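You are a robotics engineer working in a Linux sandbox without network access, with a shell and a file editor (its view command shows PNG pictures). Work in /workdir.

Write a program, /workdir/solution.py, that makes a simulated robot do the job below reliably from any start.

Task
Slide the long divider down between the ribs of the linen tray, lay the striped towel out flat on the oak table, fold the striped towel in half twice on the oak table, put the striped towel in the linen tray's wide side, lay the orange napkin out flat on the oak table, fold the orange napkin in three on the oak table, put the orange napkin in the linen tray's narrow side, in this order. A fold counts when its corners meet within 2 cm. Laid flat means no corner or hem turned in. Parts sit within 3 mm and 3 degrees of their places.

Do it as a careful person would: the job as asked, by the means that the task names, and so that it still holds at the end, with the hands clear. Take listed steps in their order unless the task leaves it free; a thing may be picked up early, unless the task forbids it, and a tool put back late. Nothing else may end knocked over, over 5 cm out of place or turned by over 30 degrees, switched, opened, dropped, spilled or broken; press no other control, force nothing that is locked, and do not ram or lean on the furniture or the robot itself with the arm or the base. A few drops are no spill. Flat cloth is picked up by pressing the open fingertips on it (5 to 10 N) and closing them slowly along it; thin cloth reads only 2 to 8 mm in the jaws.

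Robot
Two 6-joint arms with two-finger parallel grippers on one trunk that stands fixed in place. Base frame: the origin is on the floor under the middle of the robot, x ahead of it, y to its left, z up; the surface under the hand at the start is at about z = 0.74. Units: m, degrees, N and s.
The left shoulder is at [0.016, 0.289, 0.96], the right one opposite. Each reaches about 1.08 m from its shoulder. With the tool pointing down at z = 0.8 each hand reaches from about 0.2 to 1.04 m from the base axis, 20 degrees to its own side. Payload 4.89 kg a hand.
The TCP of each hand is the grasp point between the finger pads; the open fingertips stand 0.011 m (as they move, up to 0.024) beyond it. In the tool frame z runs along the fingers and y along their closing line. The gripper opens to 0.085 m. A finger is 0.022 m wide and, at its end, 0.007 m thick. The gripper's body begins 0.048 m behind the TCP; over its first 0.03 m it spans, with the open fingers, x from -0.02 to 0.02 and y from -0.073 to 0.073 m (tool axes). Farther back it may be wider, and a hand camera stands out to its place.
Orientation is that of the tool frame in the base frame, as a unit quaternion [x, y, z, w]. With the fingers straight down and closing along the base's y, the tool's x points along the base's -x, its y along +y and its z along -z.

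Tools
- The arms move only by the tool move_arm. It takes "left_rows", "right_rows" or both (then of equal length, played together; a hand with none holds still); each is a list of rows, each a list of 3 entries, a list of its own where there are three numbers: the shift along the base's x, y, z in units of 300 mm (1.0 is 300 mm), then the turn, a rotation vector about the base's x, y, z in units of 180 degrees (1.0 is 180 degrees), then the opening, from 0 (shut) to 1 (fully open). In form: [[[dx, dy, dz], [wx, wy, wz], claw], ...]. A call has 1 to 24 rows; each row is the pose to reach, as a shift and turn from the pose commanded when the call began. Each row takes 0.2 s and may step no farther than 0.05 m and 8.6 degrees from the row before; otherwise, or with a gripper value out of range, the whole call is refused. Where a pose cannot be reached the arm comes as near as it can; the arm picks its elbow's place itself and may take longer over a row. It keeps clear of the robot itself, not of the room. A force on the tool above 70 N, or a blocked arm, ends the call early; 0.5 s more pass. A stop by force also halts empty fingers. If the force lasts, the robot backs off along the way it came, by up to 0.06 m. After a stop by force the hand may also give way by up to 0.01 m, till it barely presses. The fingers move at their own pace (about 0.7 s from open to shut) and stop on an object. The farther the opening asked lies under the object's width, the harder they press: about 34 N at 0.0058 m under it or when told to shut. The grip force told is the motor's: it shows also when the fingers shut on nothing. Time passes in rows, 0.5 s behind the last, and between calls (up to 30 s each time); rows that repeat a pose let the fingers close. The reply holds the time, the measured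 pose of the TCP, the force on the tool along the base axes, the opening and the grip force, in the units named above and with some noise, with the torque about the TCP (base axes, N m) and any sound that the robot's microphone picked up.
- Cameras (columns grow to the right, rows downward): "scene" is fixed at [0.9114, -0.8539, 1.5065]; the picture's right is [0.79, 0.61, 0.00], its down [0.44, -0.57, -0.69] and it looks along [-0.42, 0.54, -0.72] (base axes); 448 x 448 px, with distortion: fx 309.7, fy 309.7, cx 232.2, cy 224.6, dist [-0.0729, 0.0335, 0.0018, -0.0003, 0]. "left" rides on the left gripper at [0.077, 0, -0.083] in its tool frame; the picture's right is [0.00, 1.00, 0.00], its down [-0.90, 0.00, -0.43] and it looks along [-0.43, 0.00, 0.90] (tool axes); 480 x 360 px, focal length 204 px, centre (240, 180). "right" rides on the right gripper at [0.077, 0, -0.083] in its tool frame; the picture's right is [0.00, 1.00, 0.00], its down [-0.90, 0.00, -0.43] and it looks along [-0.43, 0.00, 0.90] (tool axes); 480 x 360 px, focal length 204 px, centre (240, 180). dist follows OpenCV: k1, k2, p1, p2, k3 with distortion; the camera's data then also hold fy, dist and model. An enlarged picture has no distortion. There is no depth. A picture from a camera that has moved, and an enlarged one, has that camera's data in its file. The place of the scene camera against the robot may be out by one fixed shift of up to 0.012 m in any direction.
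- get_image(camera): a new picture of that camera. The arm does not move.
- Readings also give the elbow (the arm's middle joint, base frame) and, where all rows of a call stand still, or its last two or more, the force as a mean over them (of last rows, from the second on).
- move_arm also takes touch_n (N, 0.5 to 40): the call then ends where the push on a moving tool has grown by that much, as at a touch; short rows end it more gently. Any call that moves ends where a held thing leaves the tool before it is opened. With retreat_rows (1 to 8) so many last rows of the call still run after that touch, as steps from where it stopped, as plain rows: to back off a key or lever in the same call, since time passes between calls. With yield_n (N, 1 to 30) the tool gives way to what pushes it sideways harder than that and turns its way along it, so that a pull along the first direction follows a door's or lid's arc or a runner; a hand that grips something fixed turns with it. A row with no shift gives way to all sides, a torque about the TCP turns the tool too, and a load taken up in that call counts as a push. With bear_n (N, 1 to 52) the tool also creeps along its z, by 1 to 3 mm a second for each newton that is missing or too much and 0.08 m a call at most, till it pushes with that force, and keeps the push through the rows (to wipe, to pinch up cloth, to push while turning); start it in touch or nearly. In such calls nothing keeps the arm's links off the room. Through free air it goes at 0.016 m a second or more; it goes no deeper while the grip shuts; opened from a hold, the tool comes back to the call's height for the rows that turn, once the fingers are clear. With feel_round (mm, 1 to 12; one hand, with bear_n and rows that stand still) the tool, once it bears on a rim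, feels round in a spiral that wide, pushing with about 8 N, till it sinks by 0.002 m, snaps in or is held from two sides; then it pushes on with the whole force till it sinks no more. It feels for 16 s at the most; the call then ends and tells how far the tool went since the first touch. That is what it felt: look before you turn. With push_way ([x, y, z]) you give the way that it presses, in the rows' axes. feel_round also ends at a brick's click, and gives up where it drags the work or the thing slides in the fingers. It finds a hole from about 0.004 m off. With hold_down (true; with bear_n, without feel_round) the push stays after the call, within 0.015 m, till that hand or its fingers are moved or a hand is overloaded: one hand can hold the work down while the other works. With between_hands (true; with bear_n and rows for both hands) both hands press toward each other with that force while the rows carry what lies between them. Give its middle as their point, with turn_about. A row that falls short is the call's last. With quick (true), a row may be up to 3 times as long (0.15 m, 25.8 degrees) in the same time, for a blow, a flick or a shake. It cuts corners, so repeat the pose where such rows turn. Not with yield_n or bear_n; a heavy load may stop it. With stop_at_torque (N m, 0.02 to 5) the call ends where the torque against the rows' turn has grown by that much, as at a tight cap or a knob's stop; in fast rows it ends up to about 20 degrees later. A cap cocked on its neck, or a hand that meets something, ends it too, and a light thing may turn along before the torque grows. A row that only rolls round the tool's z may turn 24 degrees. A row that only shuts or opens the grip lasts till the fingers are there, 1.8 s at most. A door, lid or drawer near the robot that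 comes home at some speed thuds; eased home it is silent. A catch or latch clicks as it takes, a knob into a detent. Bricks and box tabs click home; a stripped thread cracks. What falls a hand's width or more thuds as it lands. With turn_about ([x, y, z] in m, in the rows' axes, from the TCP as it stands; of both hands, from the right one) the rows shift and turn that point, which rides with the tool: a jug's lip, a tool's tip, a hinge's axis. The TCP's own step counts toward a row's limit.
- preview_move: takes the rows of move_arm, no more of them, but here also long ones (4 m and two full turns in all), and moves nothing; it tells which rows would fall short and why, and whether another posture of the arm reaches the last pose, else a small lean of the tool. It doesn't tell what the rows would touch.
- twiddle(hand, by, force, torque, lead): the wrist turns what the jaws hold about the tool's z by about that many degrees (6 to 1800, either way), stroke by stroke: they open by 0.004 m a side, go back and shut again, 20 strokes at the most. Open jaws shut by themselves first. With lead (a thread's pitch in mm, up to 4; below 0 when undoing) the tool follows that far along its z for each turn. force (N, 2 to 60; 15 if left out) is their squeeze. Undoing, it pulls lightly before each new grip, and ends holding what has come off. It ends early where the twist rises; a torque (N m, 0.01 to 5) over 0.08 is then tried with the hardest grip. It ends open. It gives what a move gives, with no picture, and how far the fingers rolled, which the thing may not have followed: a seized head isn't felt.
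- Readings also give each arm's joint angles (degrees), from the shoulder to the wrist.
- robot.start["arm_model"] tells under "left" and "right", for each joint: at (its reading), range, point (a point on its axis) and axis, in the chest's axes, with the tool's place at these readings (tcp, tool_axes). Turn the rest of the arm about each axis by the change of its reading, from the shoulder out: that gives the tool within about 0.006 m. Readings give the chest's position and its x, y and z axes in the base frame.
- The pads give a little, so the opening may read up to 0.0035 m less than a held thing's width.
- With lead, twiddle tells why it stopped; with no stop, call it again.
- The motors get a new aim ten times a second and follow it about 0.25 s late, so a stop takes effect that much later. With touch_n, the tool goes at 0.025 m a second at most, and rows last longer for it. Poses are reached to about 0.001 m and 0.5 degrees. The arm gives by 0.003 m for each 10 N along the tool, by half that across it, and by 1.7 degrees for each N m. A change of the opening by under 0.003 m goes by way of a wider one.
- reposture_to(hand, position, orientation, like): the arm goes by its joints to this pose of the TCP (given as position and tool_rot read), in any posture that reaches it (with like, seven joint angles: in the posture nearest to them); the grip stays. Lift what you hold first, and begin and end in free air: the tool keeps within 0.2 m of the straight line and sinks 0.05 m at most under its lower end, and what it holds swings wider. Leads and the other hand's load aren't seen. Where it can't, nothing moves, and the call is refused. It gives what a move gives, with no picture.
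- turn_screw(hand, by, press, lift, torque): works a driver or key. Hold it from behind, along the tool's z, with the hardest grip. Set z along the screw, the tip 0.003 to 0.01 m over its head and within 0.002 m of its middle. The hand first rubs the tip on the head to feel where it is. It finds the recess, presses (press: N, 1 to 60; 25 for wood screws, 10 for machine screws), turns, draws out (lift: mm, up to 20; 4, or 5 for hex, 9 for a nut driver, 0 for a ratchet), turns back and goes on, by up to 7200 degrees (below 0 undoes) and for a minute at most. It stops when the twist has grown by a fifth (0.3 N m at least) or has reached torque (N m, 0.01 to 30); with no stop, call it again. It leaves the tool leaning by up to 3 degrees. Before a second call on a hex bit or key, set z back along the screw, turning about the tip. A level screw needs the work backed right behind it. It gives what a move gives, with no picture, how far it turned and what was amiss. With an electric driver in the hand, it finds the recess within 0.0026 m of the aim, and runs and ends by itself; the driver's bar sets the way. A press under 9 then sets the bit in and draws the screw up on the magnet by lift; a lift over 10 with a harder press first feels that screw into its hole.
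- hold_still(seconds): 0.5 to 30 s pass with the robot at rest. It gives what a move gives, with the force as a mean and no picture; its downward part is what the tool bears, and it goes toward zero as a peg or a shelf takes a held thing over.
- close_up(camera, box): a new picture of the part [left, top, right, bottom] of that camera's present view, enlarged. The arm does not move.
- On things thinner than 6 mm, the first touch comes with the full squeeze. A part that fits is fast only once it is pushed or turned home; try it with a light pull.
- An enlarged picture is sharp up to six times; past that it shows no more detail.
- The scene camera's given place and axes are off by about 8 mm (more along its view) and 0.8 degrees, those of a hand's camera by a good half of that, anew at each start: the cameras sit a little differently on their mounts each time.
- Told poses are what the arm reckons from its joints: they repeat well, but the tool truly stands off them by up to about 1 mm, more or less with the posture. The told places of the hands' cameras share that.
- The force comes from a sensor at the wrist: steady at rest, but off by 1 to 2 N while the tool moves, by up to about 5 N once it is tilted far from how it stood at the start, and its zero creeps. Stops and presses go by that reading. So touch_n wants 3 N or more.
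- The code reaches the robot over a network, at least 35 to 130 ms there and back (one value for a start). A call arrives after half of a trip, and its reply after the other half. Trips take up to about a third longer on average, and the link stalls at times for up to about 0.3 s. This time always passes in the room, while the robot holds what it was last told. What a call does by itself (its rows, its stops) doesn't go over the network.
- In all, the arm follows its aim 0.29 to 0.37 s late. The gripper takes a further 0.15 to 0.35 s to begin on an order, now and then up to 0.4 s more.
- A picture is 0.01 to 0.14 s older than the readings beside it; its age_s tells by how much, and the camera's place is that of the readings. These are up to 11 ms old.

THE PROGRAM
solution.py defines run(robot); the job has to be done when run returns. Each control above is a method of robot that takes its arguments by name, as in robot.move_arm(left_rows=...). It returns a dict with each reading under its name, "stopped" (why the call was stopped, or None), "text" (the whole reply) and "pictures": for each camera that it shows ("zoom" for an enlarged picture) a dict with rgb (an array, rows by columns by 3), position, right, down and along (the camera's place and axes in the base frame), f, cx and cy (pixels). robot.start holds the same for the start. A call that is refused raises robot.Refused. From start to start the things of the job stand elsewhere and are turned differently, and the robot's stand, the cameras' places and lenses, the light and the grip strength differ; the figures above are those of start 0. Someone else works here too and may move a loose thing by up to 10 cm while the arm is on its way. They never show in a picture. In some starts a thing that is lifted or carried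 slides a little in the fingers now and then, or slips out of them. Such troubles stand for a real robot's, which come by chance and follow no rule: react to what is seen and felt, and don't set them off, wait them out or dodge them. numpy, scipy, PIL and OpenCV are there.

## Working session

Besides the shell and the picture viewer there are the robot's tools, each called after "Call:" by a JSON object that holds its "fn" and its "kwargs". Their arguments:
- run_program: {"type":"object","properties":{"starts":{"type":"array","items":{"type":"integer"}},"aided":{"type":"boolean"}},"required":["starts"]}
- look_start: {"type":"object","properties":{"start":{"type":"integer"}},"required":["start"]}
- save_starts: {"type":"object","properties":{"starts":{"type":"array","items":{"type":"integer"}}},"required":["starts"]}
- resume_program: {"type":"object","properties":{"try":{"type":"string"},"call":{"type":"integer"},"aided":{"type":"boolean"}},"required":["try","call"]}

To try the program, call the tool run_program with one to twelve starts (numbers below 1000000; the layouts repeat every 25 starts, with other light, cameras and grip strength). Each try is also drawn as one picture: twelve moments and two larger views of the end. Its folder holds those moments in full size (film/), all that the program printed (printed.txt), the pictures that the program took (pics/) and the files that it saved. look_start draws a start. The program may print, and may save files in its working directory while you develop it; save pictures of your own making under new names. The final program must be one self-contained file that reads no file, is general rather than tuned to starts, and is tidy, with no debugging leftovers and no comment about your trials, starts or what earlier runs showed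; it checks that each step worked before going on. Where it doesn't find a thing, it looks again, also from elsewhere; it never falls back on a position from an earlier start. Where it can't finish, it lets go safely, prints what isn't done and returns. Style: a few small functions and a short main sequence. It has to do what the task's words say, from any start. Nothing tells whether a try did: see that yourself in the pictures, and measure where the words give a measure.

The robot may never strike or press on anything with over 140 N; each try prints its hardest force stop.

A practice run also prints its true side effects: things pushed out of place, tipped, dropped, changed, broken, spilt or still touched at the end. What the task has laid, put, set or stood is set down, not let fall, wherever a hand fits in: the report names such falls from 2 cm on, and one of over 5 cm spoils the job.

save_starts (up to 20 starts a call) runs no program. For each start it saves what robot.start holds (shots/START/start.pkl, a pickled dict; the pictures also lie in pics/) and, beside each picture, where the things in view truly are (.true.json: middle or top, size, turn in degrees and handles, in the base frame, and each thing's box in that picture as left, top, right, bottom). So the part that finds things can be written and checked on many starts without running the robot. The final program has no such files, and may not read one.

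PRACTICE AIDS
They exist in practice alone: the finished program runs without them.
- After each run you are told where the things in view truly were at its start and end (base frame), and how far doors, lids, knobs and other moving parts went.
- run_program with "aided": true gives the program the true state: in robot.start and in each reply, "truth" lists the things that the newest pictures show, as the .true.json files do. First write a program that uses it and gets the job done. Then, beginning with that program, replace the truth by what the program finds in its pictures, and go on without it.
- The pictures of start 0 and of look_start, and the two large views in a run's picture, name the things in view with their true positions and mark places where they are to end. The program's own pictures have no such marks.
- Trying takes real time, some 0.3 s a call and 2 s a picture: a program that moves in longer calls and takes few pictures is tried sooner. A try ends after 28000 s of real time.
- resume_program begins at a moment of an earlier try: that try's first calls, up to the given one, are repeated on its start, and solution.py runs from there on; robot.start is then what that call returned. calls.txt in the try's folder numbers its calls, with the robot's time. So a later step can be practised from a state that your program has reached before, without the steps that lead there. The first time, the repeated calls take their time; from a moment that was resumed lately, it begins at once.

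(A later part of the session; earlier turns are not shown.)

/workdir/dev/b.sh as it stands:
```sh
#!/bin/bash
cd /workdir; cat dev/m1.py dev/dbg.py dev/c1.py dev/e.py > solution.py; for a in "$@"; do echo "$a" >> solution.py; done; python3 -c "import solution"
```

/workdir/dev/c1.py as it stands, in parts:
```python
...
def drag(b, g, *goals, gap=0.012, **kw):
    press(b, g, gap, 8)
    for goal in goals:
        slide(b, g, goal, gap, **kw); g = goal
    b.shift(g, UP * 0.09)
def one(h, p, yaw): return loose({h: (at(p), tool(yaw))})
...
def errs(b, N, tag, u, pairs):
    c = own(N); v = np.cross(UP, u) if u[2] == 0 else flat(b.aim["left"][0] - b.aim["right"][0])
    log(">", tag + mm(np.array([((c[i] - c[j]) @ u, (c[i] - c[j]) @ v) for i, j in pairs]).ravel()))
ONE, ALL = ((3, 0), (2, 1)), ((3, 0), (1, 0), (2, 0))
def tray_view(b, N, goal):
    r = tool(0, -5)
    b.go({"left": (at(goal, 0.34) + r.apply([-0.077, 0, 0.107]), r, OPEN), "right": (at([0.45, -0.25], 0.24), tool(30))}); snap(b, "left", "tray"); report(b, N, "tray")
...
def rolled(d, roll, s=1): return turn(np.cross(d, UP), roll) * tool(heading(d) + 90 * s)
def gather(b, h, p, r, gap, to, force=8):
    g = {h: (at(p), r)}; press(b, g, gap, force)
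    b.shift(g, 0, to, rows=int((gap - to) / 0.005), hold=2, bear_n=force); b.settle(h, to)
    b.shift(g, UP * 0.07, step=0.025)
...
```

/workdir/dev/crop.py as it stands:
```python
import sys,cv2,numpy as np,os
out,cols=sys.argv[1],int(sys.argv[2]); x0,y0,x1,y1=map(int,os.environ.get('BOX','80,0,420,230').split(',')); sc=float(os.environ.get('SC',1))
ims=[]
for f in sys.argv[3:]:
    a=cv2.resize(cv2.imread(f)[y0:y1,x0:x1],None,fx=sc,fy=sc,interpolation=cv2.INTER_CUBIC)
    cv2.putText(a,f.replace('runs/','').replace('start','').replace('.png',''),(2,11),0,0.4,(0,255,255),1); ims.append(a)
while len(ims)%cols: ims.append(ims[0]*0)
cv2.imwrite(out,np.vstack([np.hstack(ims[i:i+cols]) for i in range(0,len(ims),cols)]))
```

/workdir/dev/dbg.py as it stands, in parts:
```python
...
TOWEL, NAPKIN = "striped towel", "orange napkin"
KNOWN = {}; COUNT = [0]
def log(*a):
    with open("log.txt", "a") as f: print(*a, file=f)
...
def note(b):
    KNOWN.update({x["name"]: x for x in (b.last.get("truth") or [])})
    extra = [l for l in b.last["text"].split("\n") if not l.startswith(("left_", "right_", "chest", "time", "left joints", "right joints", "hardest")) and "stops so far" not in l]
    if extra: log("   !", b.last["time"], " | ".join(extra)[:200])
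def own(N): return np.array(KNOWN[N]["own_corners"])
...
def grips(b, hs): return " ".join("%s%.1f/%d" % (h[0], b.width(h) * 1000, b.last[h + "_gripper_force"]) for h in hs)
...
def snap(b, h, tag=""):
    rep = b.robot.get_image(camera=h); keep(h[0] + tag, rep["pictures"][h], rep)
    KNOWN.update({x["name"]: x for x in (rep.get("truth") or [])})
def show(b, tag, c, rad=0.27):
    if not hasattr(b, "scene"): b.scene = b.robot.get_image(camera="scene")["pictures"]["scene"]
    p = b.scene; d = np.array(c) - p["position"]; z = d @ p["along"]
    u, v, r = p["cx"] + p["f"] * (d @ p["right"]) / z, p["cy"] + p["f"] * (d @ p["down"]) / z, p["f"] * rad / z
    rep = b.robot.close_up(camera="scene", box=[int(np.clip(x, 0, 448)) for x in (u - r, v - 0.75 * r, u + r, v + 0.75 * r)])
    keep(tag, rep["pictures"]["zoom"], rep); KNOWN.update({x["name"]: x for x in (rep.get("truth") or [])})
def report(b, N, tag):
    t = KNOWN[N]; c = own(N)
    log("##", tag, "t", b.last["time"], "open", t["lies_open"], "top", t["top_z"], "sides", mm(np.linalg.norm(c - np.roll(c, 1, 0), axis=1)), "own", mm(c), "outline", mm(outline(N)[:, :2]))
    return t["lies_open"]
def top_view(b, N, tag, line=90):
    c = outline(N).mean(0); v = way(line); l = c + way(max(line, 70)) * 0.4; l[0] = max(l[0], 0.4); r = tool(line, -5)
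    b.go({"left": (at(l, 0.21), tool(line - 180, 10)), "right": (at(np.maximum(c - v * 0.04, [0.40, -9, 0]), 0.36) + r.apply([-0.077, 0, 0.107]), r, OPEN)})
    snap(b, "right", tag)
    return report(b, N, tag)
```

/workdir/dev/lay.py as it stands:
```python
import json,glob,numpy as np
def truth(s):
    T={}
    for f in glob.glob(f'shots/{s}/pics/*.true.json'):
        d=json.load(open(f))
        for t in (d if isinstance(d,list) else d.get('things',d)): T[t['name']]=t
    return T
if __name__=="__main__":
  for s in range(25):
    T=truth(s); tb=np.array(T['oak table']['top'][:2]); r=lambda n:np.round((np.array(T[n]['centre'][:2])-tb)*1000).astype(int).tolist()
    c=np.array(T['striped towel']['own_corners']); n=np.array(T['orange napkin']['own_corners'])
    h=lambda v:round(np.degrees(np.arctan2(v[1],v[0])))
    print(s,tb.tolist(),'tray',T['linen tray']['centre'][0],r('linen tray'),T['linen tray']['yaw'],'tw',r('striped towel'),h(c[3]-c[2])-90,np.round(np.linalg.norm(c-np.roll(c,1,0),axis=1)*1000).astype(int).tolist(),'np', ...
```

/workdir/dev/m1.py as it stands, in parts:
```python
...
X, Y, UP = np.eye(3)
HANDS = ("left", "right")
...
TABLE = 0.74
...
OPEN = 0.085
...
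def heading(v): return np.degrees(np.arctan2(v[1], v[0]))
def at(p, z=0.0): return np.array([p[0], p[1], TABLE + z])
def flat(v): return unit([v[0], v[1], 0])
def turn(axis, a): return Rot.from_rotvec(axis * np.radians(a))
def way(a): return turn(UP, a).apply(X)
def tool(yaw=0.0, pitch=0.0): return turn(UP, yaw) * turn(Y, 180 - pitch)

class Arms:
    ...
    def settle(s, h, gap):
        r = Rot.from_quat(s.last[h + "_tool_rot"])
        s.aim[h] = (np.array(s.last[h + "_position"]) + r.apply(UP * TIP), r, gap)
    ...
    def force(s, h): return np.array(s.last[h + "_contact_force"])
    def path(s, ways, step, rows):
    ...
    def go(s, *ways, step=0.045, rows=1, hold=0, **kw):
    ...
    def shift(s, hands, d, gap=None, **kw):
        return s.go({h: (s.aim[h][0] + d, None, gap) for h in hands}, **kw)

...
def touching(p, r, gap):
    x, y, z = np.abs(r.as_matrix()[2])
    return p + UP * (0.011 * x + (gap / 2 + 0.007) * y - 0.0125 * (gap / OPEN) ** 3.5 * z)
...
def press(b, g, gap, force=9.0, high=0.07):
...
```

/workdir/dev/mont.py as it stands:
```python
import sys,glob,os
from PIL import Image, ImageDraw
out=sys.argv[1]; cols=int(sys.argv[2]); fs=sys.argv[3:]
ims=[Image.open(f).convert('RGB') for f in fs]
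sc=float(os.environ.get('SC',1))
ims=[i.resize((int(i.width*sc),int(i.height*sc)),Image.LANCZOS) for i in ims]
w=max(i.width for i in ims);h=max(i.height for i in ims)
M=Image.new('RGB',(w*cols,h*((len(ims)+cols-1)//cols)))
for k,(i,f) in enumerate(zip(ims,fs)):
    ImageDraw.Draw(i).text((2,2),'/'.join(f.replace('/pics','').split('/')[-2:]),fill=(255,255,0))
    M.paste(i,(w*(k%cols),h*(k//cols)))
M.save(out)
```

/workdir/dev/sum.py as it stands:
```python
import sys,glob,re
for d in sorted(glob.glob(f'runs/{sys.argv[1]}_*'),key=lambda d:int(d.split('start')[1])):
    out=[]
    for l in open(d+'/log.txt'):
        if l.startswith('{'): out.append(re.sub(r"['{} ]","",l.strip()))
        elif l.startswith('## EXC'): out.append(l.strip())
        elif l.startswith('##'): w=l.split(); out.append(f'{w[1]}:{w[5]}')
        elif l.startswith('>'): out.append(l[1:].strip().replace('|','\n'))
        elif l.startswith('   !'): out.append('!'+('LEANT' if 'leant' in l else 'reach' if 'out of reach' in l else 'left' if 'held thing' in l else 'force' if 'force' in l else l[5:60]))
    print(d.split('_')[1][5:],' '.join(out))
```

View /workdir/pics/m028.png

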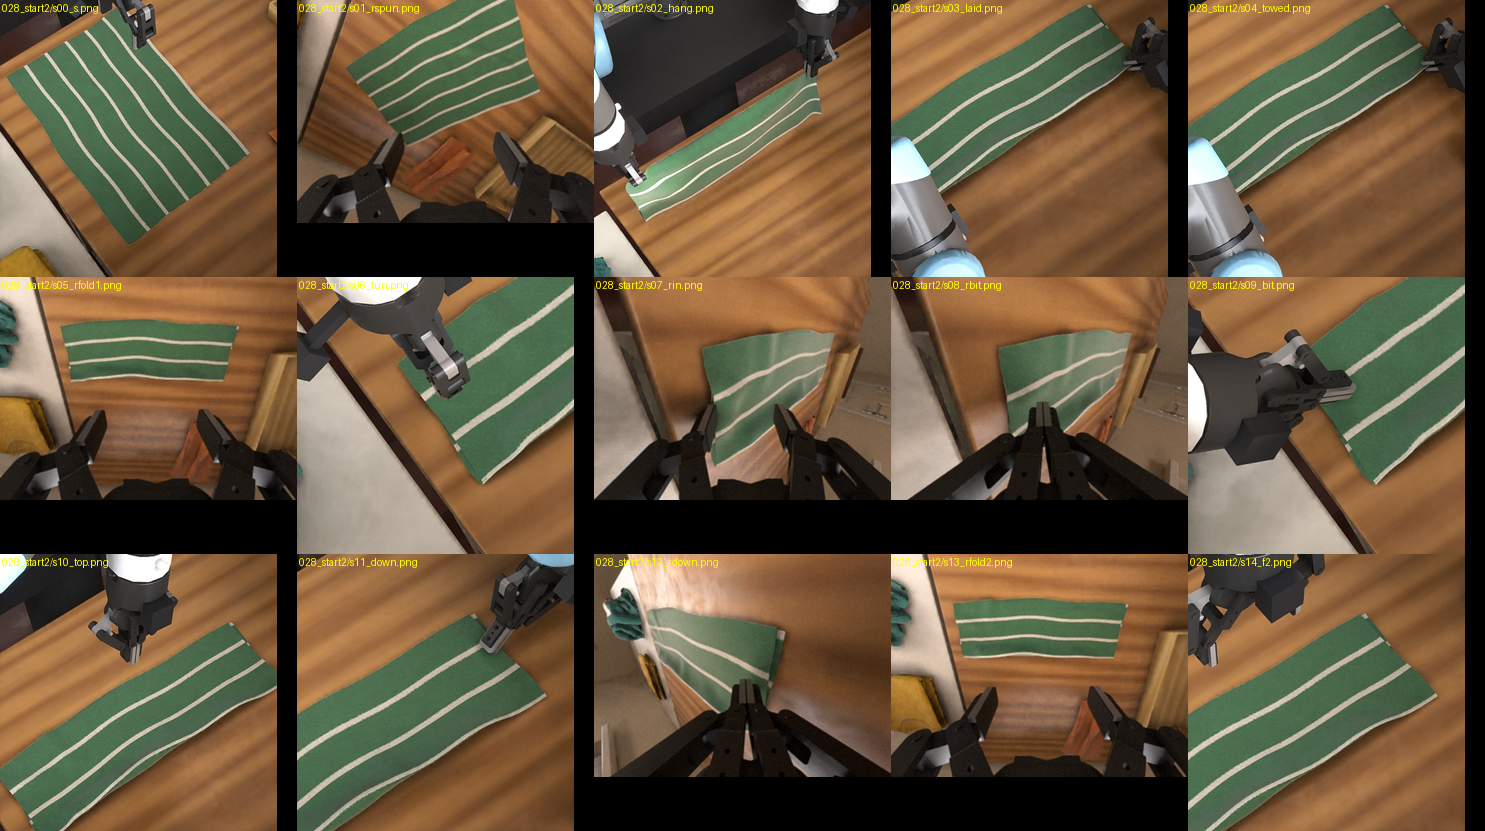

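```bash
cd /workdir; grep -v '^>' runs/028_start2/log.txt | cut -c1-220; sed -n '56,72p' runs/028_start2/calls.txt | cut -c1-200
```

```text
## spun t 61.8 open 1.0 top 0.748 sides [439,296,448,290] own [[447,130,743],[308,-131,741],[699,-349,741],[827,-89,741]] outline [[308,-131],[699,-349],[827,-89],[447,130]]
## fold1 t 93.8 open 0.52 top 0.76 sides [451,8,447,4] own [[423,98,741],[420,91,743],[419,-356,743],[421,-353,741]] outline [[423,98],[419,-356],[562,-353],[568,86]]
   ! 106.0 stopped in row 3 (right hand): the held thing left the tool; the commanded pose is now the measured one
## tun t 107.6 open 0.53 top 0.76 sides [446,8,443,5] own [[422,97,741],[420,90,743],[415,-353,743],[417,-349,741]] outline [[422,97],[415,-353],[559,-356],[567,85]]
## fold2 t 130.4 open 0.53 top 0.76 sides [446,8,443,5] own [[422,97,741],[420,90,743],[416,-353,743],[417,-349,741]] outline [[422,97],[416,-353],[559,-356],[567,85]]
56 89.5 s move_arm
57 90.6 s move_arm
58 93.8 s move_arm
59 93.8 s get_image
60 97.9 s move_arm
61 100.3 s move_arm
62 101.4 s move_arm
63 102.2 s move_arm
64 104.9 s move_arm
65 106.0 s move_arm
66 107.6 s move_arm
67 107.7 s close_up
68 111.7 s move_arm
69 113.3 s move_arm
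70 113.4 s get_image
71 117.0 s move_arm
72 117.1 s get_image
```

```bash
cd /workdir; cp dev/e.py dev/e28.py; cat >> dev/c1.py <<'EOF'
def jaw(p, z, d, roll, s, gap):
    r = rolled(d, roll, s); n = turn(np.cross(d, UP), roll).apply(d)
    return at(p, z) + n * gap / 2 + r.apply(UP) * 0.0125 * (gap / OPEN) ** 3.5, r, gap
def edge_bite(b, e, s=-1, gap=0.045):
    def J(y, z, gap=gap): return {"right": jaw(e + Y * y, z, Y, 45, s, gap)}
    b.go(J(-0.04, 0.06), J(-0.03, 0.014)); snap(b, "right", "e0")
    b.go(J(-0.005, -0.011), step=0.008); snap(b, "right", "e1"); log("> f", b.force("right").round().tolist())
    b.go(J(-0.003, 0.0), J(-0.002, 0.008), J(0.002, 0.008), J(0.014, 0.008), step=0.005); snap(b, "right", "e2")
    b.go(J(0.014, 0.012, 0.0), rows=5, hold=4); snap(b, "right", "e3"); log("> B", grips(b, ["right"]))
def drop(b, h, d):
    n = b.aim[h][1].apply(Y); n = n * np.sign(n[2])
    b.shift([h], n * 0.011, 0.026, rows=3, hold=2); b.shift([h], d * 0.045 + UP * 0.005, step=0.012); b.shift([h], UP * 0.09)
EOF
cat > dev/e.py <<'EOF'
def run(robot):
    b = Arms(robot); note(b); N = TOWEL; show(b, "s", [0.5, -0.15, 0.74]); ty = 0.22; edge = ty - 0.6
    c = own(N); q = at(c[3] + c[2]) / 2; d = flat(c[0] + c[1] - c[2] - c[3]); u = np.cross(d, UP); p = q + u * 0.055
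    drag(b, one("right", p + d * 0.035, heading(d)), one("right", [p[0], edge + 0.035 - 0.013], 90), gap=0.07); show(b, "over", at([p[0], edge]), 0.1); report(b, N, "over")
    c = own(N); p = at([p[0], edge - 0.013]); edge_bite(b, at([p[0], edge])); d = Y
    L = (c[0] + c[1] - c[2] - c[3])[1] / 2; e = 0.022
    b.go(*({"right": (at(p + d * s, z), rolled(d, roll, -1))} for s, z, roll in ((0.05, 0.06, 35), (0.11, 0.13, 15), (0.22, 0.165, -10))), step=0.025); show(b, "top", at(p + d * 0.22, 0.08), 0.2)
    b.go(*({"right": (at(p + d * s, z), rolled(d, roll, -1))} for s, z, roll in ((0.32, 0.13, -30), (0.39, 0.06, -45), (L - e, 0.018, -45))), step=0.025); show(b, "down", at(p + d * 0.34), 0.16); snap(b, "right", "down"); errs(b, N, "D", d, ALL)
    drop(b, "right", d)
    top_view(b, N, "fold2", 0); errs(b, N, "E2", d, ALL); show(b, "f2", at(p + d * 0.34), 0.16)
EOF
dev/b.sh
```

```text
(no output)
```

Call:
{"fn": "resume_program", "kwargs": {"try": "028_start2", "call": 58, "aided": true}}

```text
start 2: the program ran to its end; ended at 129 s after 29 calls; force stops 0; side effects: none; picture: runs/029_start2/film.png
truly, at the start (base frame, m): linen tray middle [0.662, 0.382, 0.762], turned -88.0 degrees; long divider middle [0.684, 0.641, 0.777], turned 2.0 degrees; striped towel middle [0.83, -0.22, 0.745], its own corners [[0.747, -0.079, 0.741], [0.749, -0.364, 0.741], [0.952, -0.356, 0.741], [0.918, -0.072, 0.741]], 48% lying open; oak table top [0.63, 0.22, 0.74], turned -90.0 degrees; linen tray's wide side top [0.66, 0.453, 0.745], turned -88.0 degrees; orange napkin middle [0.849, 0.046, 0.744], its own corners [[0.712, 0.045, 0.741], [0.965, -0.018, 0.741], [0.994, 0.108, 0.741], [0.734, 0.134, 0.741]], 52% lying open; linen tray's narrow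 side top [0.665, 0.281, 0.745], turned -88.0 degrees; divider stand middle [0.684, 0.641, 0.755], turned 2.0 degrees
truly, at the end (base frame, m): linen tray middle [0.662, 0.382, 0.762], turned -88.0 degrees; long divider middle [0.684, 0.641, 0.777], turned 2.0 degrees; striped towel middle [0.475, -0.137, 0.747], its own corners [[0.414, 0.059, 0.741], [0.411, 0.052, 0.743], [0.432, -0.092, 0.744], [0.397, -0.321, 0.743]], 41% lying open; oak table top [0.63, 0.22, 0.74], turned -90.0 degrees; linen tray's wide side top [0.66, 0.453, 0.745], turned -88.0 degrees; orange napkin middle [0.849, 0.046, 0.744], its own corners [[0.712, 0.045, 0.741], [0.965, -0.018, 0.741], [0.994, 0.108, 0.741], [0.734, 0.134, 0.741]], 52% lying open; linen tray's narrow side top [0.665, 0.281, 0.745], turned -88.0 degrees
```

```bash
cd /workdir; python3 dev/sum.py 029; SC=0.62 python3 dev/mont.py pics/m029.png 4 runs/029_start2/s*.png
```

```text
2 !left over:0.52 f [-3.0, -10.0, 19.0] B r1.5/20 !left D[-380,17,-7,3,-151,-18] !reach fold2:0.41 E2[-380,17,-7,3,-151,-18]
```

View /workdir/pics/m029.png

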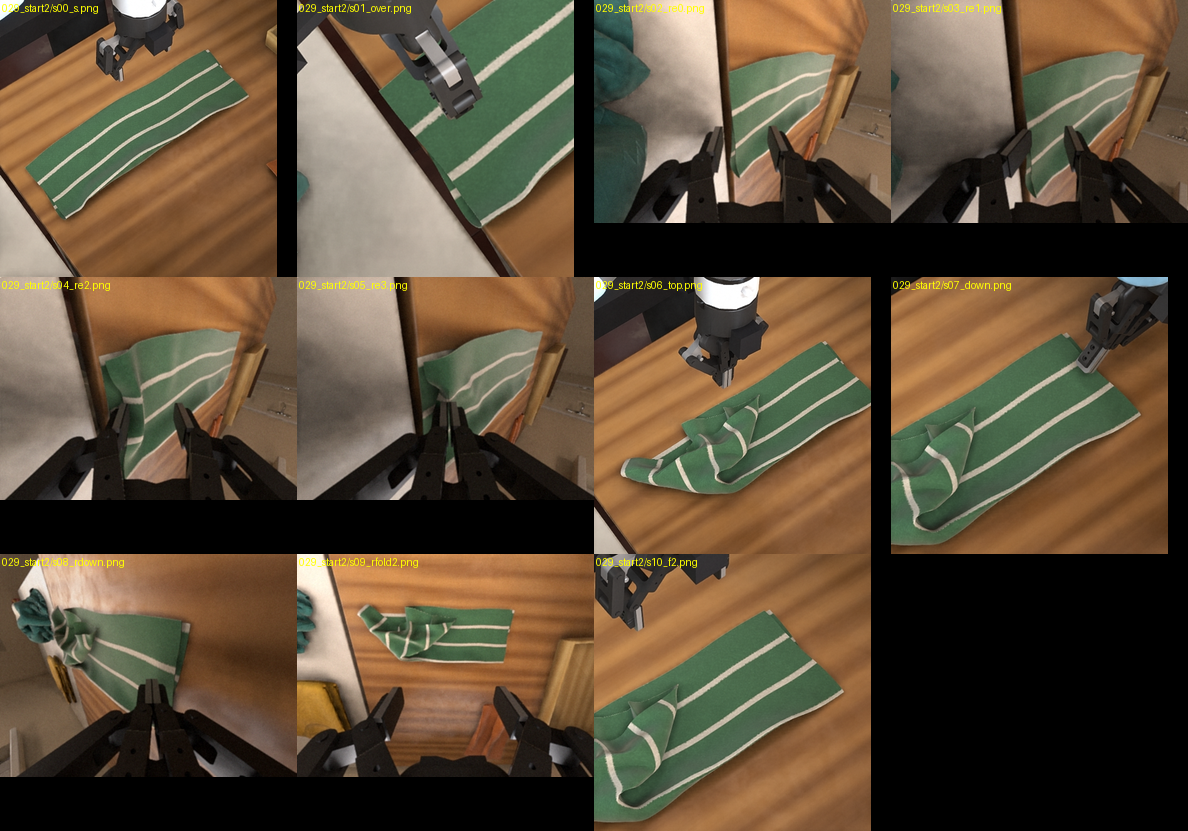

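```bash
cd /workdir; grep -v '^>' runs/029_start2/log.txt | cut -c1-220; BOX=130,80,350,300 SC=1.7 python3 dev/crop.py pics/c029.png 4 runs/029_start2/s0[2-5]*.png; python3 - <<'EOF'
import sys; sys.path.insert(0,'dev')
from lay import truth
T=truth(2)
for k,v in T.items():
    if 'table' in k: print(v)
EOF
```

```text
   ! 102.2 stopped in row 2 (right hand): the held thing left the tool; the commanded pose is now the measured one
## over t 103.2 open 0.52 top 0.76 sides [451,8,447,4] own [[414,62,741],[412,55,743],[419,-392,743],[421,-389,741]] outline [[414,62],[419,-392],[563,-390],[560,53]]
   ! 118.7 stopped in row 12 (right hand): the held thing left the tool; the commanded pose is now the measured one
   ! 129.0 left hand out of reach, approached as far as the arm can: row 6 (row 6: joint 6 at its end (1 is at the shoulder); short by 0.006 m and 1.0 degrees)
## fold2 t 129.0 open 0.41 top 0.784 sides [380,8,146,232] own [[414,59,741],[411,52,743],[432,-92,744],[397,-321,743]] outline [[397,-321],[508,-277],[559,51],[414,59]]
{'name': 'oak table', 'top': [0.63, 0.22, 0.74], 'size': [1.2, 0.78], 'yaw': -90.0}
```

View /workdir/pics/c029.png

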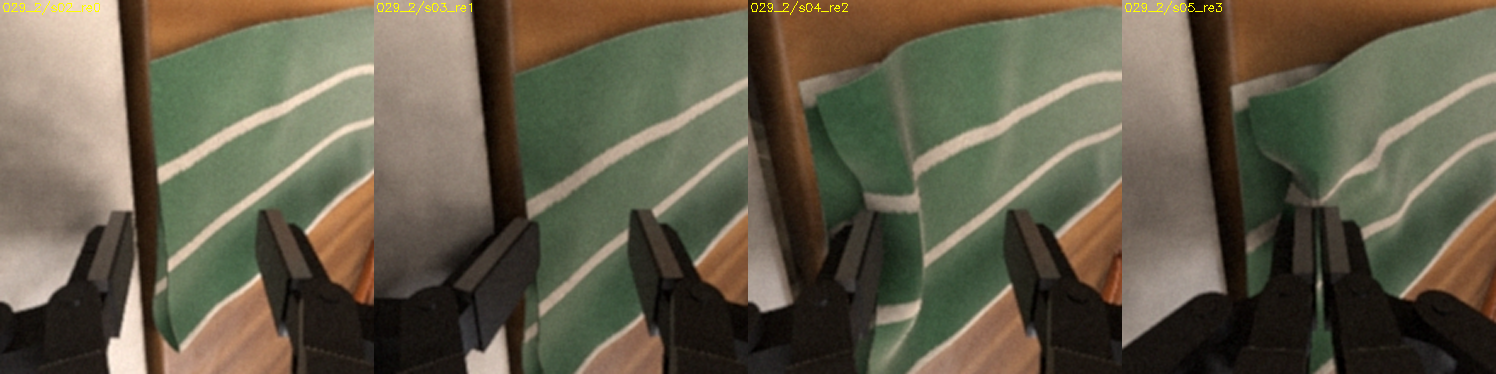

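```bash
cd /workdir; python3 - <<'EOF'
s=open('dev/c1.py').read()
s=s[:s.index('def gather')]+'''def drop(b, h, d):
    n = b.aim[h][1].apply(Y); n = n * np.sign(n[2])
    b.shift([h], n * 0.011, 0.026, rows=3, hold=2); b.shift([h], d * 0.045 + UP * 0.005, step=0.012); b.shift([h], UP * 0.09)
def bite(b, h, p, d, s, wide=0.08, to=0.046, roll=45, gap=0.06, depth=0.030, back=0.045):
    o = HANDS[h == "left"]; g = {o: (at(p + d * back), tool(heading(-d), 22))}
    r = rolled(d, roll, s); z = touching(at(p), r, gap)[2] - TABLE + 0.002
    b.go({h: (at(p - d * 0.06, z + 0.07), r, gap)})
    press(b, g, wide, 8); b.shift(g, 0, to, rows=int((wide - to) / 0.005), hold=2, bear_n=8); b.settle(o, to); log("> T", grips(b, g))
    b.go({h: (at(p - d * 0.015, z + 0.01),)}); snap(b, h, "tun"); b.go({h: (at(p + d * 0.003, z),)}, {h: (at(p + d * depth, z),)}, step=0.01); snap(b, h, "in")
    b.shift([h], 0, 0.0, rows=5, hold=4); snap(b, h, "bit"); log("> B", grips(b, [h])); show(b, "bit", at(p), 0.1)
    b.go({o: (b.aim[o][0] + UP * 0.012, None, to + 0.015)}, {o: (b.aim[o][0] + UP * 0.06 + d * 0.04,)}, {o: (b.aim[o][0] + UP * 0.14 + d * 0.15,)}, step=0.03); snap(b, h, "free")
'''
open('dev/c1.py','w').write(s)
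EOF
cat > dev/e.py <<'EOF'
def run(robot):
    b = Arms(robot); note(b); N = TOWEL; show(b, "s", [0.5, -0.15, 0.74]); ty = 0.22
    c = own(N); q = at(c[3] + c[2]) / 2; d = flat(c[0] + c[1] - c[2] - c[3]); u = np.cross(d, UP); p = q + u * 0.058
    L = (c[0] + c[1] - c[2] - c[3])[1] / 2; e = 0.022
    bite(b, "right", p, d, -1); b.go({"left": (at([0.5, ty + 0.25], 0.25), tool(-90))})
    b.go(*({"right": (at(p + d * s, z), rolled(d, roll, -1))} for s, z, roll in ((0.05, 0.06, 35), (0.11, 0.13, 15), (0.22, 0.165, -10))), step=0.025); show(b, "top", at(p + d * 0.22, 0.08), 0.2)
    b.go(*({"right": (at(p + d * s, z), rolled(d, roll, -1))} for s, z, roll in ((0.32, 0.13, -30), (0.39, 0.06, -45), (L - e, 0.018, -45))), step=0.025); show(b, "down", at(p + d * 0.34), 0.16); snap(b, "right", "down"); errs(b, N, "D", d, ALL)
    drop(b, "right", d)
    top_view(b, N, "fold2", 90); errs(b, N, "E2", d, ALL); show(b, "f2", at(p + d * 0.34), 0.16)
EOF
dev/b.sh
```

```text
(no output)
```

Call:
{"fn": "resume_program", "kwargs": {"try": "028_start2", "call": 58, "aided": true}}

```text
start 2: the program ran to its end; ended at 143 s after 29 calls; force stops 0; side effects: none; picture: runs/030_start2/film.png
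truly, at the start (base frame, m): linen tray middle [0.662, 0.382, 0.762], turned -88.0 degrees; long divider middle [0.684, 0.641, 0.777], turned 2.0 degrees; striped towel middle [0.83, -0.22, 0.745], its own corners [[0.747, -0.079, 0.741], [0.749, -0.364, 0.741], [0.952, -0.356, 0.741], [0.918, -0.072, 0.741]], 48% lying open; oak table top [0.63, 0.22, 0.74], turned -90.0 degrees; linen tray's wide side top [0.66, 0.453, 0.745], turned -88.0 degrees; orange napkin middle [0.849, 0.046, 0.744], its own corners [[0.712, 0.045, 0.741], [0.965, -0.018, 0.741], [0.994, 0.108, 0.741], [0.734, 0.134, 0.741]], 52% lying open; linen tray's narrow side top [0.665, 0.281, 0.745], turned -88.0 degrees; divider stand middle [0.684, 0.641, 0.755], turned 2.0 degrees
truly, at the end (base frame, m): linen tray middle [0.662, 0.383, 0.762], turned -88.0 degrees; long divider middle [0.684, 0.641, 0.777], turned 2.0 degrees; striped towel middle [0.484, -0.011, 0.745], its own corners [[0.422, 0.093, 0.741], [0.419, 0.087, 0.742], [0.42, 0.104, 0.744], [0.417, 0.095, 0.744]], 27% lying open; oak table top [0.63, 0.22, 0.74], turned -90.0 degrees; linen tray's wide side top [0.66, 0.454, 0.745], turned -88.0 degrees; orange napkin middle [0.849, 0.046, 0.744], its own corners [[0.712, 0.045, 0.741], [0.965, -0.018, 0.741], [0.994, 0.108, 0.741], [0.734, 0.134, 0.741]], 52% lying open; linen tray's narrow side top [0.665, 0.282, 0.745], turned -88.0 degrees; divider stand middle [0.684, 0.641, 0.755], turned 2.0 degrees
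```

```bash
cd /workdir; python3 dev/sum.py 030; SC=0.65 python3 dev/mont.py pics/m030.png 5 runs/030_start2/s0[1-9]*.png runs/030_start2/s1*.png
```

```text
2 T l44.5/2 B r3.0/5 D[-27,-9,-6,2,9,-11] fold2:0.27 E2[2,5,-6,3,11,2]
```

View /workdir/pics/m030.png

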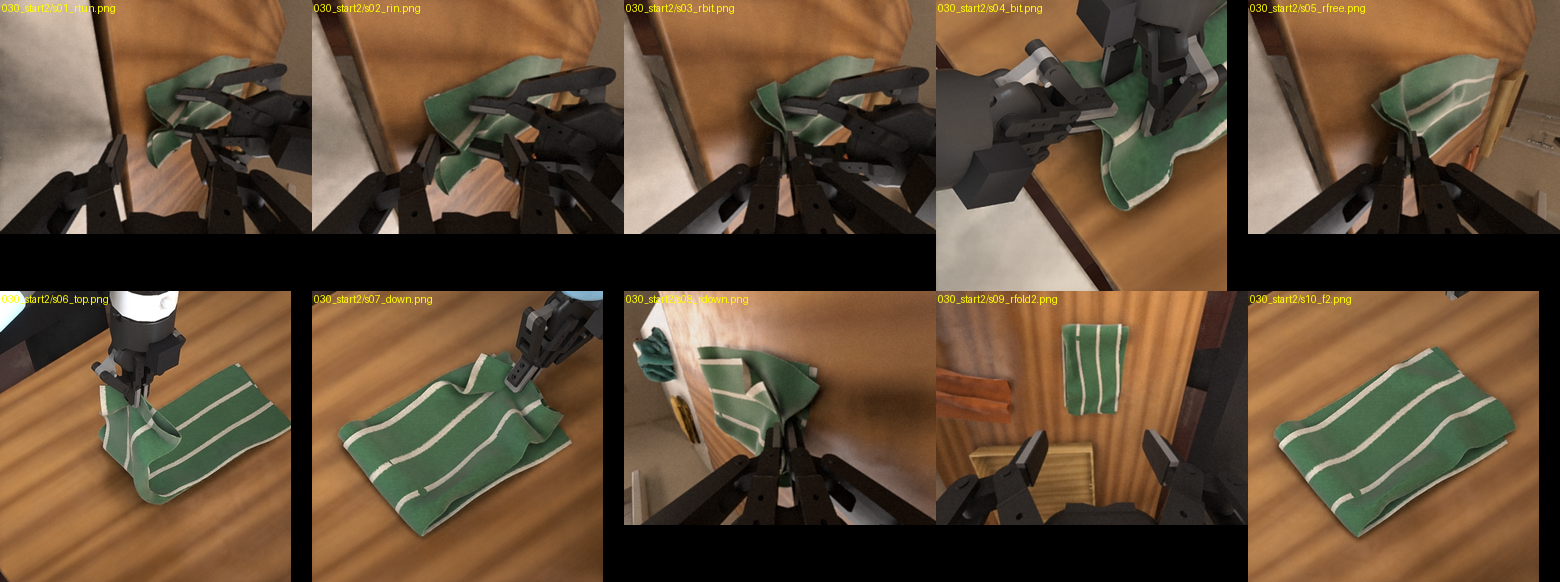

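```bash
cd /workdir; cat > dev/e.py <<'EOF'
def run(robot):
    b = Arms(robot); note(b); N = TOWEL; show(b, "s", [0.6, 0.1, 0.74], 0.5); ty = 0.22; t = dict(KNOWN)
    c = own(N); q = at(c[3] + c[2]) / 2; d = flat(c[0] + c[1] - c[2] - c[3]); u = np.cross(d, UP); p = q + u * 0.05
    L = (c[0] + c[1] - c[2] - c[3])[1] / 2; e = 0.031
    bite(b, "right", p, d, -1, 0.072, 0.042); b.go({"left": (at([0.5, ty + 0.25], 0.25), tool(-90))})
    b.shift(["right"], -d * 0.06, step=0.02); show(b, "back", at(p + d * 0.2), 0.3); c = own(N); p = at(c[0] + c[1]) / 2 + u * 0.05 - d * L
    b.go(*({"right": (at(p + d * s, z), rolled(d, roll, -1))} for s, z, roll in ((0.05, 0.06, 35), (0.11, 0.13, 15), (0.22, 0.165, -10))), step=0.025); show(b, "top", at(p + d * 0.22, 0.08), 0.2)
    b.go(*({"right": (at(p + d * s, z), rolled(d, roll, -1))} for s, z, roll in ((0.32, 0.13, -30), (0.385, 0.06, -45), (L - e, 0.018, -45))), step=0.025); show(b, "down", at(p + d * 0.34), 0.16); errs(b, N, "D", d, ALL)
    drop(b, "right", d)
    top_view(b, N, "fold2", 90); errs(b, N, "E2", d, ALL); show(b, "f2", at(p + d * 0.34), 0.16)
    p = at(own(N).mean(0)) + u * 0.055; d = -d
    bite(b, "left", p, d, -1, 0.076, 0.046); b.go({"right": (at([0.5, -0.4], 0.25), tool(90))})
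    w = t["linen tray's wide side"]; yaw = w["yaw"] + 90; goal = at(w["top"]); D = way(yaw); goal = goal + np.cross(UP, D) * -0.017
    b.go(*({"left": (at(p + d * s, z), rolled(d, roll, -1))} for s, z, roll in ((0.045, 0.07, 35), (0.08, 0.16, 15), (0.1, 0.28, 0))), step=0.025); show(b, "hang", at(p + d * 0.1, 0.17), 0.2)
    b.go({"left": (at(goal + D * 0.145, 0.28), rolled(D, 0, -1))}, step=0.03, hold=4); show(b, "carry", at(goal, 0.15), 0.25)
    b.go(*({"left": (at(goal + D * s, z), rolled(D, roll, -1))} for s, z, roll in ((0.145, 0.215, 0), (0.13, 0.19, 10), (0.06, 0.15, 30), (-0.03, 0.06, 30), (-0.06, 0.022, 28))), step=0.02); show(b, "in", at(goal), 0.2); snap(b, "left", "in")
    drop(b, "left", -D); tray_view(b, N, goal); errs(b, N, "E3", -D, ALL); show(b, "end", at(goal), 0.2)
EOF
dev/b.sh
```

```text
(no output)
```

Call:
{"fn": "resume_program", "kwargs": {"try": "028_start2", "call": 58, "aided": true}}

```text
start 2: the program ran to its end; ended at 192 s after 59 calls; force stops 0; side effects: none; picture: runs/031_start2/film.png
truly, at the start (base frame, m): linen tray middle [0.662, 0.382, 0.762], turned -88.0 degrees; long divider middle [0.684, 0.641, 0.777], turned 2.0 degrees; striped towel middle [0.83, -0.22, 0.745], its own corners [[0.747, -0.079, 0.741], [0.749, -0.364, 0.741], [0.952, -0.356, 0.741], [0.918, -0.072, 0.741]], 48% lying open; oak table top [0.63, 0.22, 0.74], turned -90.0 degrees; linen tray's wide side top [0.66, 0.453, 0.745], turned -88.0 degrees; orange napkin middle [0.849, 0.046, 0.744], its own corners [[0.712, 0.045, 0.741], [0.965, -0.018, 0.741], [0.994, 0.108, 0.741], [0.734, 0.134, 0.741]], 52% lying open; linen tray's narrow side top [0.665, 0.281, 0.745], turned -88.0 degrees; divider stand middle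 [0.684, 0.641, 0.755], turned 2.0 degrees
truly, at the end (base frame, m): linen tray middle [0.662, 0.382, 0.762], turned -88.0 degrees; long divider middle [0.684, 0.641, 0.777], turned 2.0 degrees; striped towel middle [0.744, 0.342, 0.761], its own corners [[0.654, 0.195, 0.783], [0.669, 0.226, 0.746], [0.642, 0.521, 0.746], [0.782, 0.408, 0.752]], 38% lying open; oak table top [0.63, 0.22, 0.74], turned -90.0 degrees; linen tray's wide side top [0.66, 0.453, 0.745], turned -88.0 degrees; orange napkin middle [0.849, 0.046, 0.744], its own corners [[0.712, 0.045, 0.741], [0.965, -0.018, 0.741], [0.994, 0.108, 0.741], [0.734, 0.135, 0.741]], 52% lying open; linen tray's narrow side top [0.665, 0.281, 0.745], turned -88.0 degrees; divider stand middle [0.684, 0.641, 0.755], turned 2.0 degrees; teal t-shirt middle [0.439, -0.559, 0.773], its own corners (two of the hem, then the upper outer ends) [[0.484, -0.553, 0.743], [0.443, -0.547, 0.741], [0.392, -0.487, 0.741], [0.458, -0.661, 0.741]], the middle of its top edge [0.385, -0.573, 0.747], 21% lying open
```

```bash
cd /workdir; python3 dev/sum.py 031; SC=0.62 python3 dev/mont.py pics/m031.png 5 runs/031_start2/s0[1789]*.png runs/031_start2/s[12]*.png
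```

```text
2 T l42.9/0 B r1.9/19 D[-33,-14,-6,2,-25,-7] fold2:0.27 E2[-33,-11,-6,2,-21,2] !reach T r46.7/3 B l2.3/2 tray:0.38 E3[-135,-208,-16,-30,1,-326]
```

View /workdir/pics/m031.png

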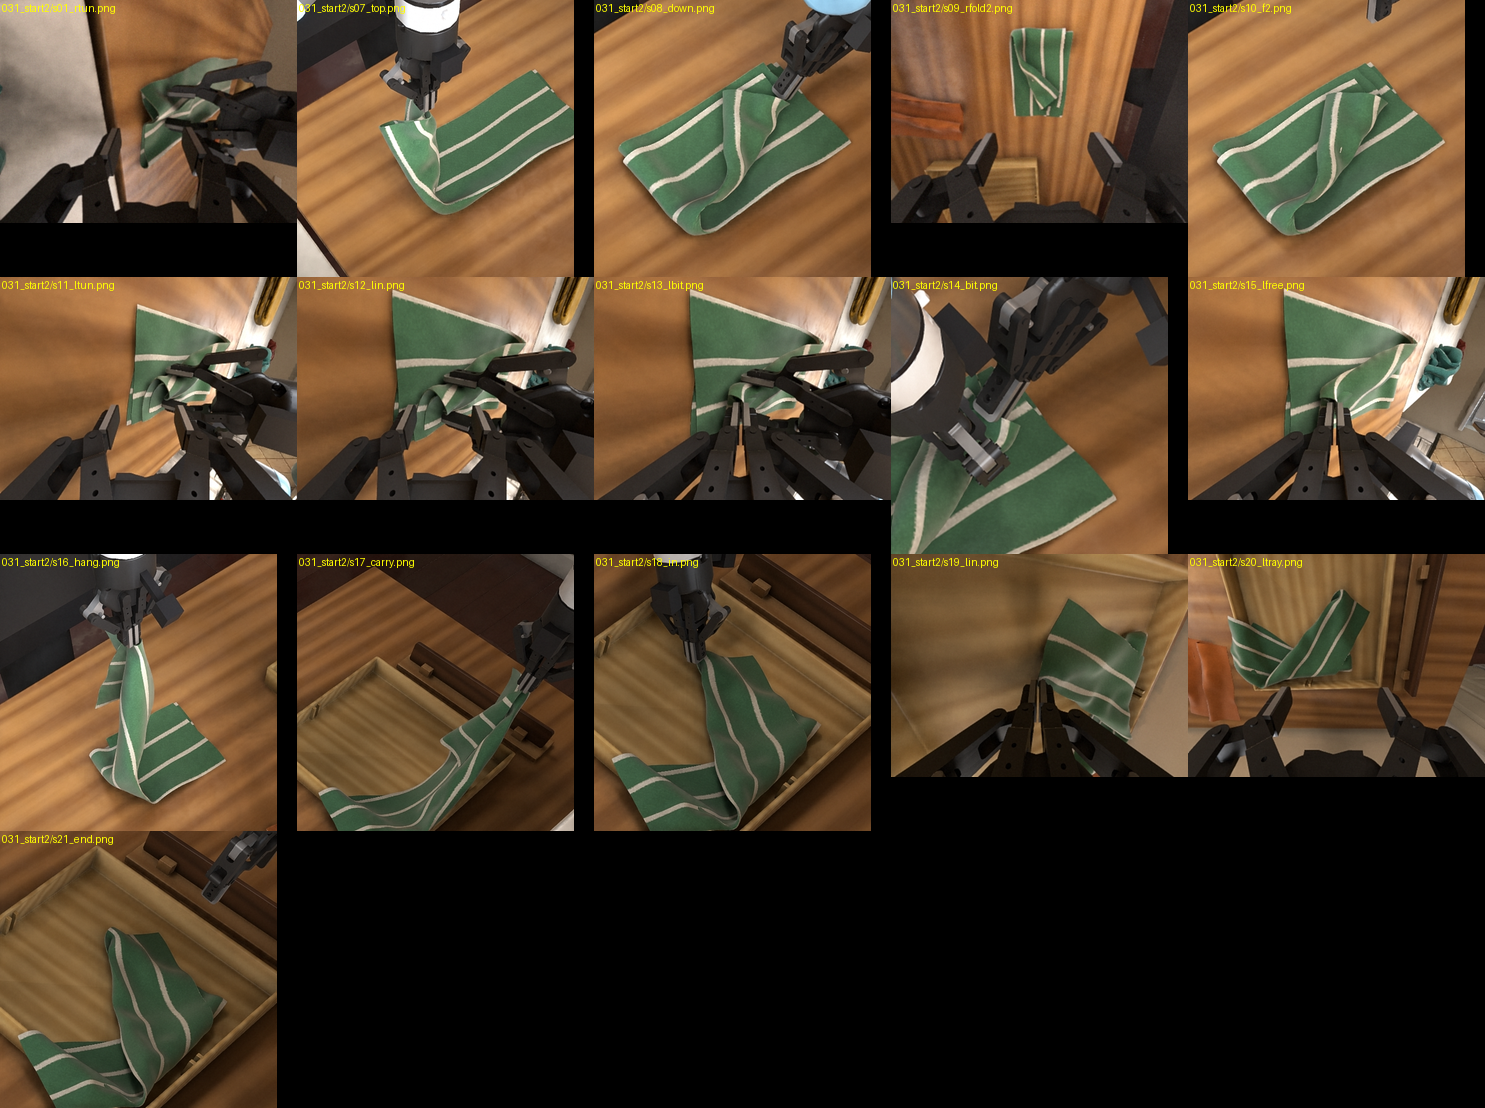

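```bash
cd /workdir; grep '!' runs/031_start2/log.txt | cut -c1-220; python3 - <<'EOF'
s=open('dev/e.py').read()
s=s.replace('u * 0.05\n','u * 0.066\n').replace('u * 0.05 -','u * 0.066 -').replace('0.072, 0.042','0.08, 0.046').replace('e = 0.031','e = 0.026')
s=s.replace('((0.05, 0.06, 35), (0.11, 0.13, 15), (0.22, 0.165, -10))), step=0.025); show(b, "top", at(p + d * 0.22, 0.08), 0.2)','((0.06, 0.05, 10), (0.11, 0.055, -35), (0.14, 0.055, -45))), step=0.025); show(b, "flip", at(p + d * 0.12, 0.03), 0.15); b.go({"right": (at(p + d * 0.27, 0.06),)}, step=0.025); show(b, "top", at(p + d * 0.22, 0.03), 0.15)')
s=s.replace('((0.32, 0.13, -30), (0.385, 0.06, -45),','((0.37, 0.06, -45),').replace('u * 0.055; d = -d','u * 0.066; d = -d').replace('bite(b, "left", p, d, -1, 0.076, 0.046)','bite(b, "left", p, d, -1, 0.08, 0.046)')
open('dev/e.py','w').write(s)
EOF
dev/b.sh
```

```text
   ! 140.0 left hand out of reach, approached as far as the arm can: row 12 (row 12: joint 6 at its end (1 is at the shoulder); short by 0.009 m and 4.0 degrees)
```

Call:
{"fn": "resume_program", "kwargs": {"try": "028_start2", "call": 58, "aided": true}}

```text
start 2: the program ran to its end; ended at 198 s after 59 calls; force stops 0; side effects: none; picture: runs/032_start2/film.png
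truly, at the start (base frame, m): linen tray middle [0.662, 0.382, 0.762], turned -88.0 degrees; long divider middle [0.684, 0.641, 0.777], turned 2.0 degrees; striped towel middle [0.83, -0.22, 0.745], its own corners [[0.747, -0.079, 0.741], [0.749, -0.364, 0.741], [0.952, -0.356, 0.741], [0.918, -0.072, 0.741]], 48% lying open; oak table top [0.63, 0.22, 0.74], turned -90.0 degrees; linen tray's wide side top [0.66, 0.453, 0.745], turned -88.0 degrees; orange napkin middle [0.849, 0.046, 0.744], its own corners [[0.712, 0.045, 0.741], [0.965, -0.018, 0.741], [0.994, 0.108, 0.741], [0.734, 0.134, 0.741]], 52% lying open; linen tray's narrow side top [0.665, 0.281, 0.745], turned -88.0 degrees; divider stand middle [0.684, 0.641, 0.755], turned 2.0 degrees
truly, at the end (base frame, m): linen tray middle [0.662, 0.382, 0.762], turned -88.0 degrees; long divider middle [0.684, 0.641, 0.777], turned 2.0 degrees; striped towel middle [0.691, 0.449, 0.755], its own corners [[0.675, 0.341, 0.746], [0.59, 0.384, 0.746], [0.591, 0.379, 0.748], [0.595, 0.378, 0.751]], 25% lying open; oak table top [0.63, 0.22, 0.74], turned -90.0 degrees; linen tray's wide side top [0.66, 0.453, 0.745], turned -88.0 degrees; orange napkin middle [0.849, 0.046, 0.744], its own corners [[0.712, 0.045, 0.741], [0.965, -0.018, 0.741], [0.994, 0.108, 0.741], [0.734, 0.134, 0.741]], 52% lying open; linen tray's narrow side top [0.665, 0.281, 0.745], turned -88.0 degrees; divider stand middle [0.684, 0.641, 0.755], turned 2.0 degrees; teal t-shirt middle [0.439, -0.559, 0.773], its own corners (two of the hem, then the upper outer ends) [[0.484, -0.553, 0.743], [0.443, -0.547, 0.741], [0.392, -0.487, 0.741], [0.458, -0.661, 0.741]], the middle of its top edge [0.385, -0.573, 0.747], 21% lying open
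```

```bash
cd /workdir; python3 dev/sum.py 032; R=runs/032_start2; SC=0.62 python3 dev/mont.py pics/m032.png 5 $R/s*_{flip,top,down,f2,ltun,lfree,hang,carry,in,end}.png
```

```text
2 T l44.5/2 B r2.7/19 D[-43,-43,-7,2,-6,-4] fold2:0.26 E2[-9,-8,-7,3,-6,-1] !reach T r47.5/1 B l6.5/6 tray:0.25 E3[79,-40,83,-46,83,-41]
```

View /workdir/pics/m032.png

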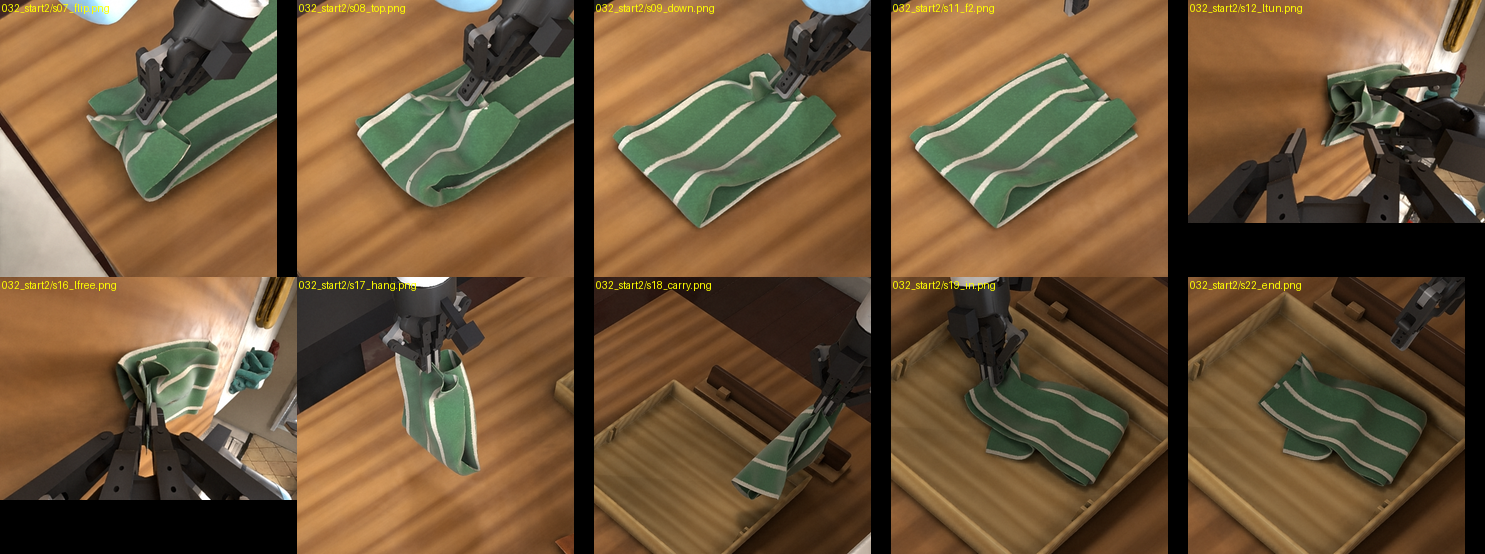

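```bash
cd /workdir; cat > dev/e.py <<'EOF'
def run(robot):
    b = Arms(robot); note(b); N = TOWEL; show(b, "s", [0.6, 0.1, 0.74], 0.4); ty = 0.22; t = dict(KNOWN); off = 0.05
    c = own(N); q = at(c[3] + c[2]) / 2; d = flat(c[0] + c[1] - c[2] - c[3]); u = np.cross(d, UP); p = q + u * off
    L = (c[0] + c[1] - c[2] - c[3])[1] / 2; e = 0.024
    bite(b, "right", p, d, -1, 0.076, 0.044); b.go({"left": (at([0.5, ty + 0.25], 0.25), tool(-45))})
    b.shift(["right"], -d * 0.06, step=0.02); show(b, "back", at(p + d * 0.2), 0.3); c = own(N); p = at(c[0] + c[1]) / 2 + u * off - d * L
    b.go(*({"right": (at(p + d * s, z), rolled(d, roll, -1))} for s, z, roll in ((0.06, 0.05, 10), (0.11, 0.055, -35), (0.14, 0.055, -45))), step=0.025); show(b, "flip", at(p + d * 0.12, 0.03), 0.15); b.go({"right": (at(p + d * 0.27, 0.06),)}, step=0.025); show(b, "top", at(p + d * 0.22, 0.03), 0.15)
    b.go(*({"right": (at(p + d * s, z), rolled(d, roll, -1))} for s, z, roll in ((0.37, 0.06, -45), (L - e, 0.018, -45))), step=0.025); show(b, "down", at(p + d * 0.34), 0.16); errs(b, N, "D", d, ALL)
    drop(b, "right", d)
    top_view(b, N, "fold2", 90); errs(b, N, "E2", d, ALL); show(b, "f2", at(p + d * 0.34), 0.16)
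    p = at(own(N).mean(0)) + u * 0.032; d = turn(UP, 22).apply(-d)
    bite(b, "left", p, d, 1, 0.076, 0.044, back=0.05); b.go({"right": (at([0.5, -0.4], 0.25), tool(90))})
    w = t["linen tray's wide side"]; yaw = w["yaw"] + 90; mid = at(w["top"]); goal = mid - way(yaw + 90) * 0.04 - way(yaw) * 0.085; D = way(yaw + 22)
    b.go(*({"left": (at(p + d * s, z), rolled(d, roll, 1))} for s, z, roll in ((0.045, 0.07, 35), (0.08, 0.16, 15), (0.1, 0.3, 0))), step=0.025); show(b, "hang", at(p + d * 0.1, 0.17), 0.2)
    b.go({"left": (at(goal + D * 0.22, 0.3), rolled(D, 0, 1))}, step=0.03, hold=6); show(b, "carry", at(mid, 0.15), 0.25)
    b.go(*({"left": (at(goal + D * s, z), rolled(D, roll, 1))} for s, z, roll in ((0.22, 0.23, 0), (0.205, 0.2, 10), (0.14, 0.15, 30), (0.055, 0.06, 30), (0.025, 0.022, 28))), step=0.02); show(b, "in", at(mid), 0.2); snap(b, "left", "in")
    drop(b, "left", -D); tray_view(b, N, mid); errs(b, N, "E3", -way(yaw), ALL); show(b, "end", at(mid), 0.2)
EOF
dev/b.sh
```

```text
(no output)
```

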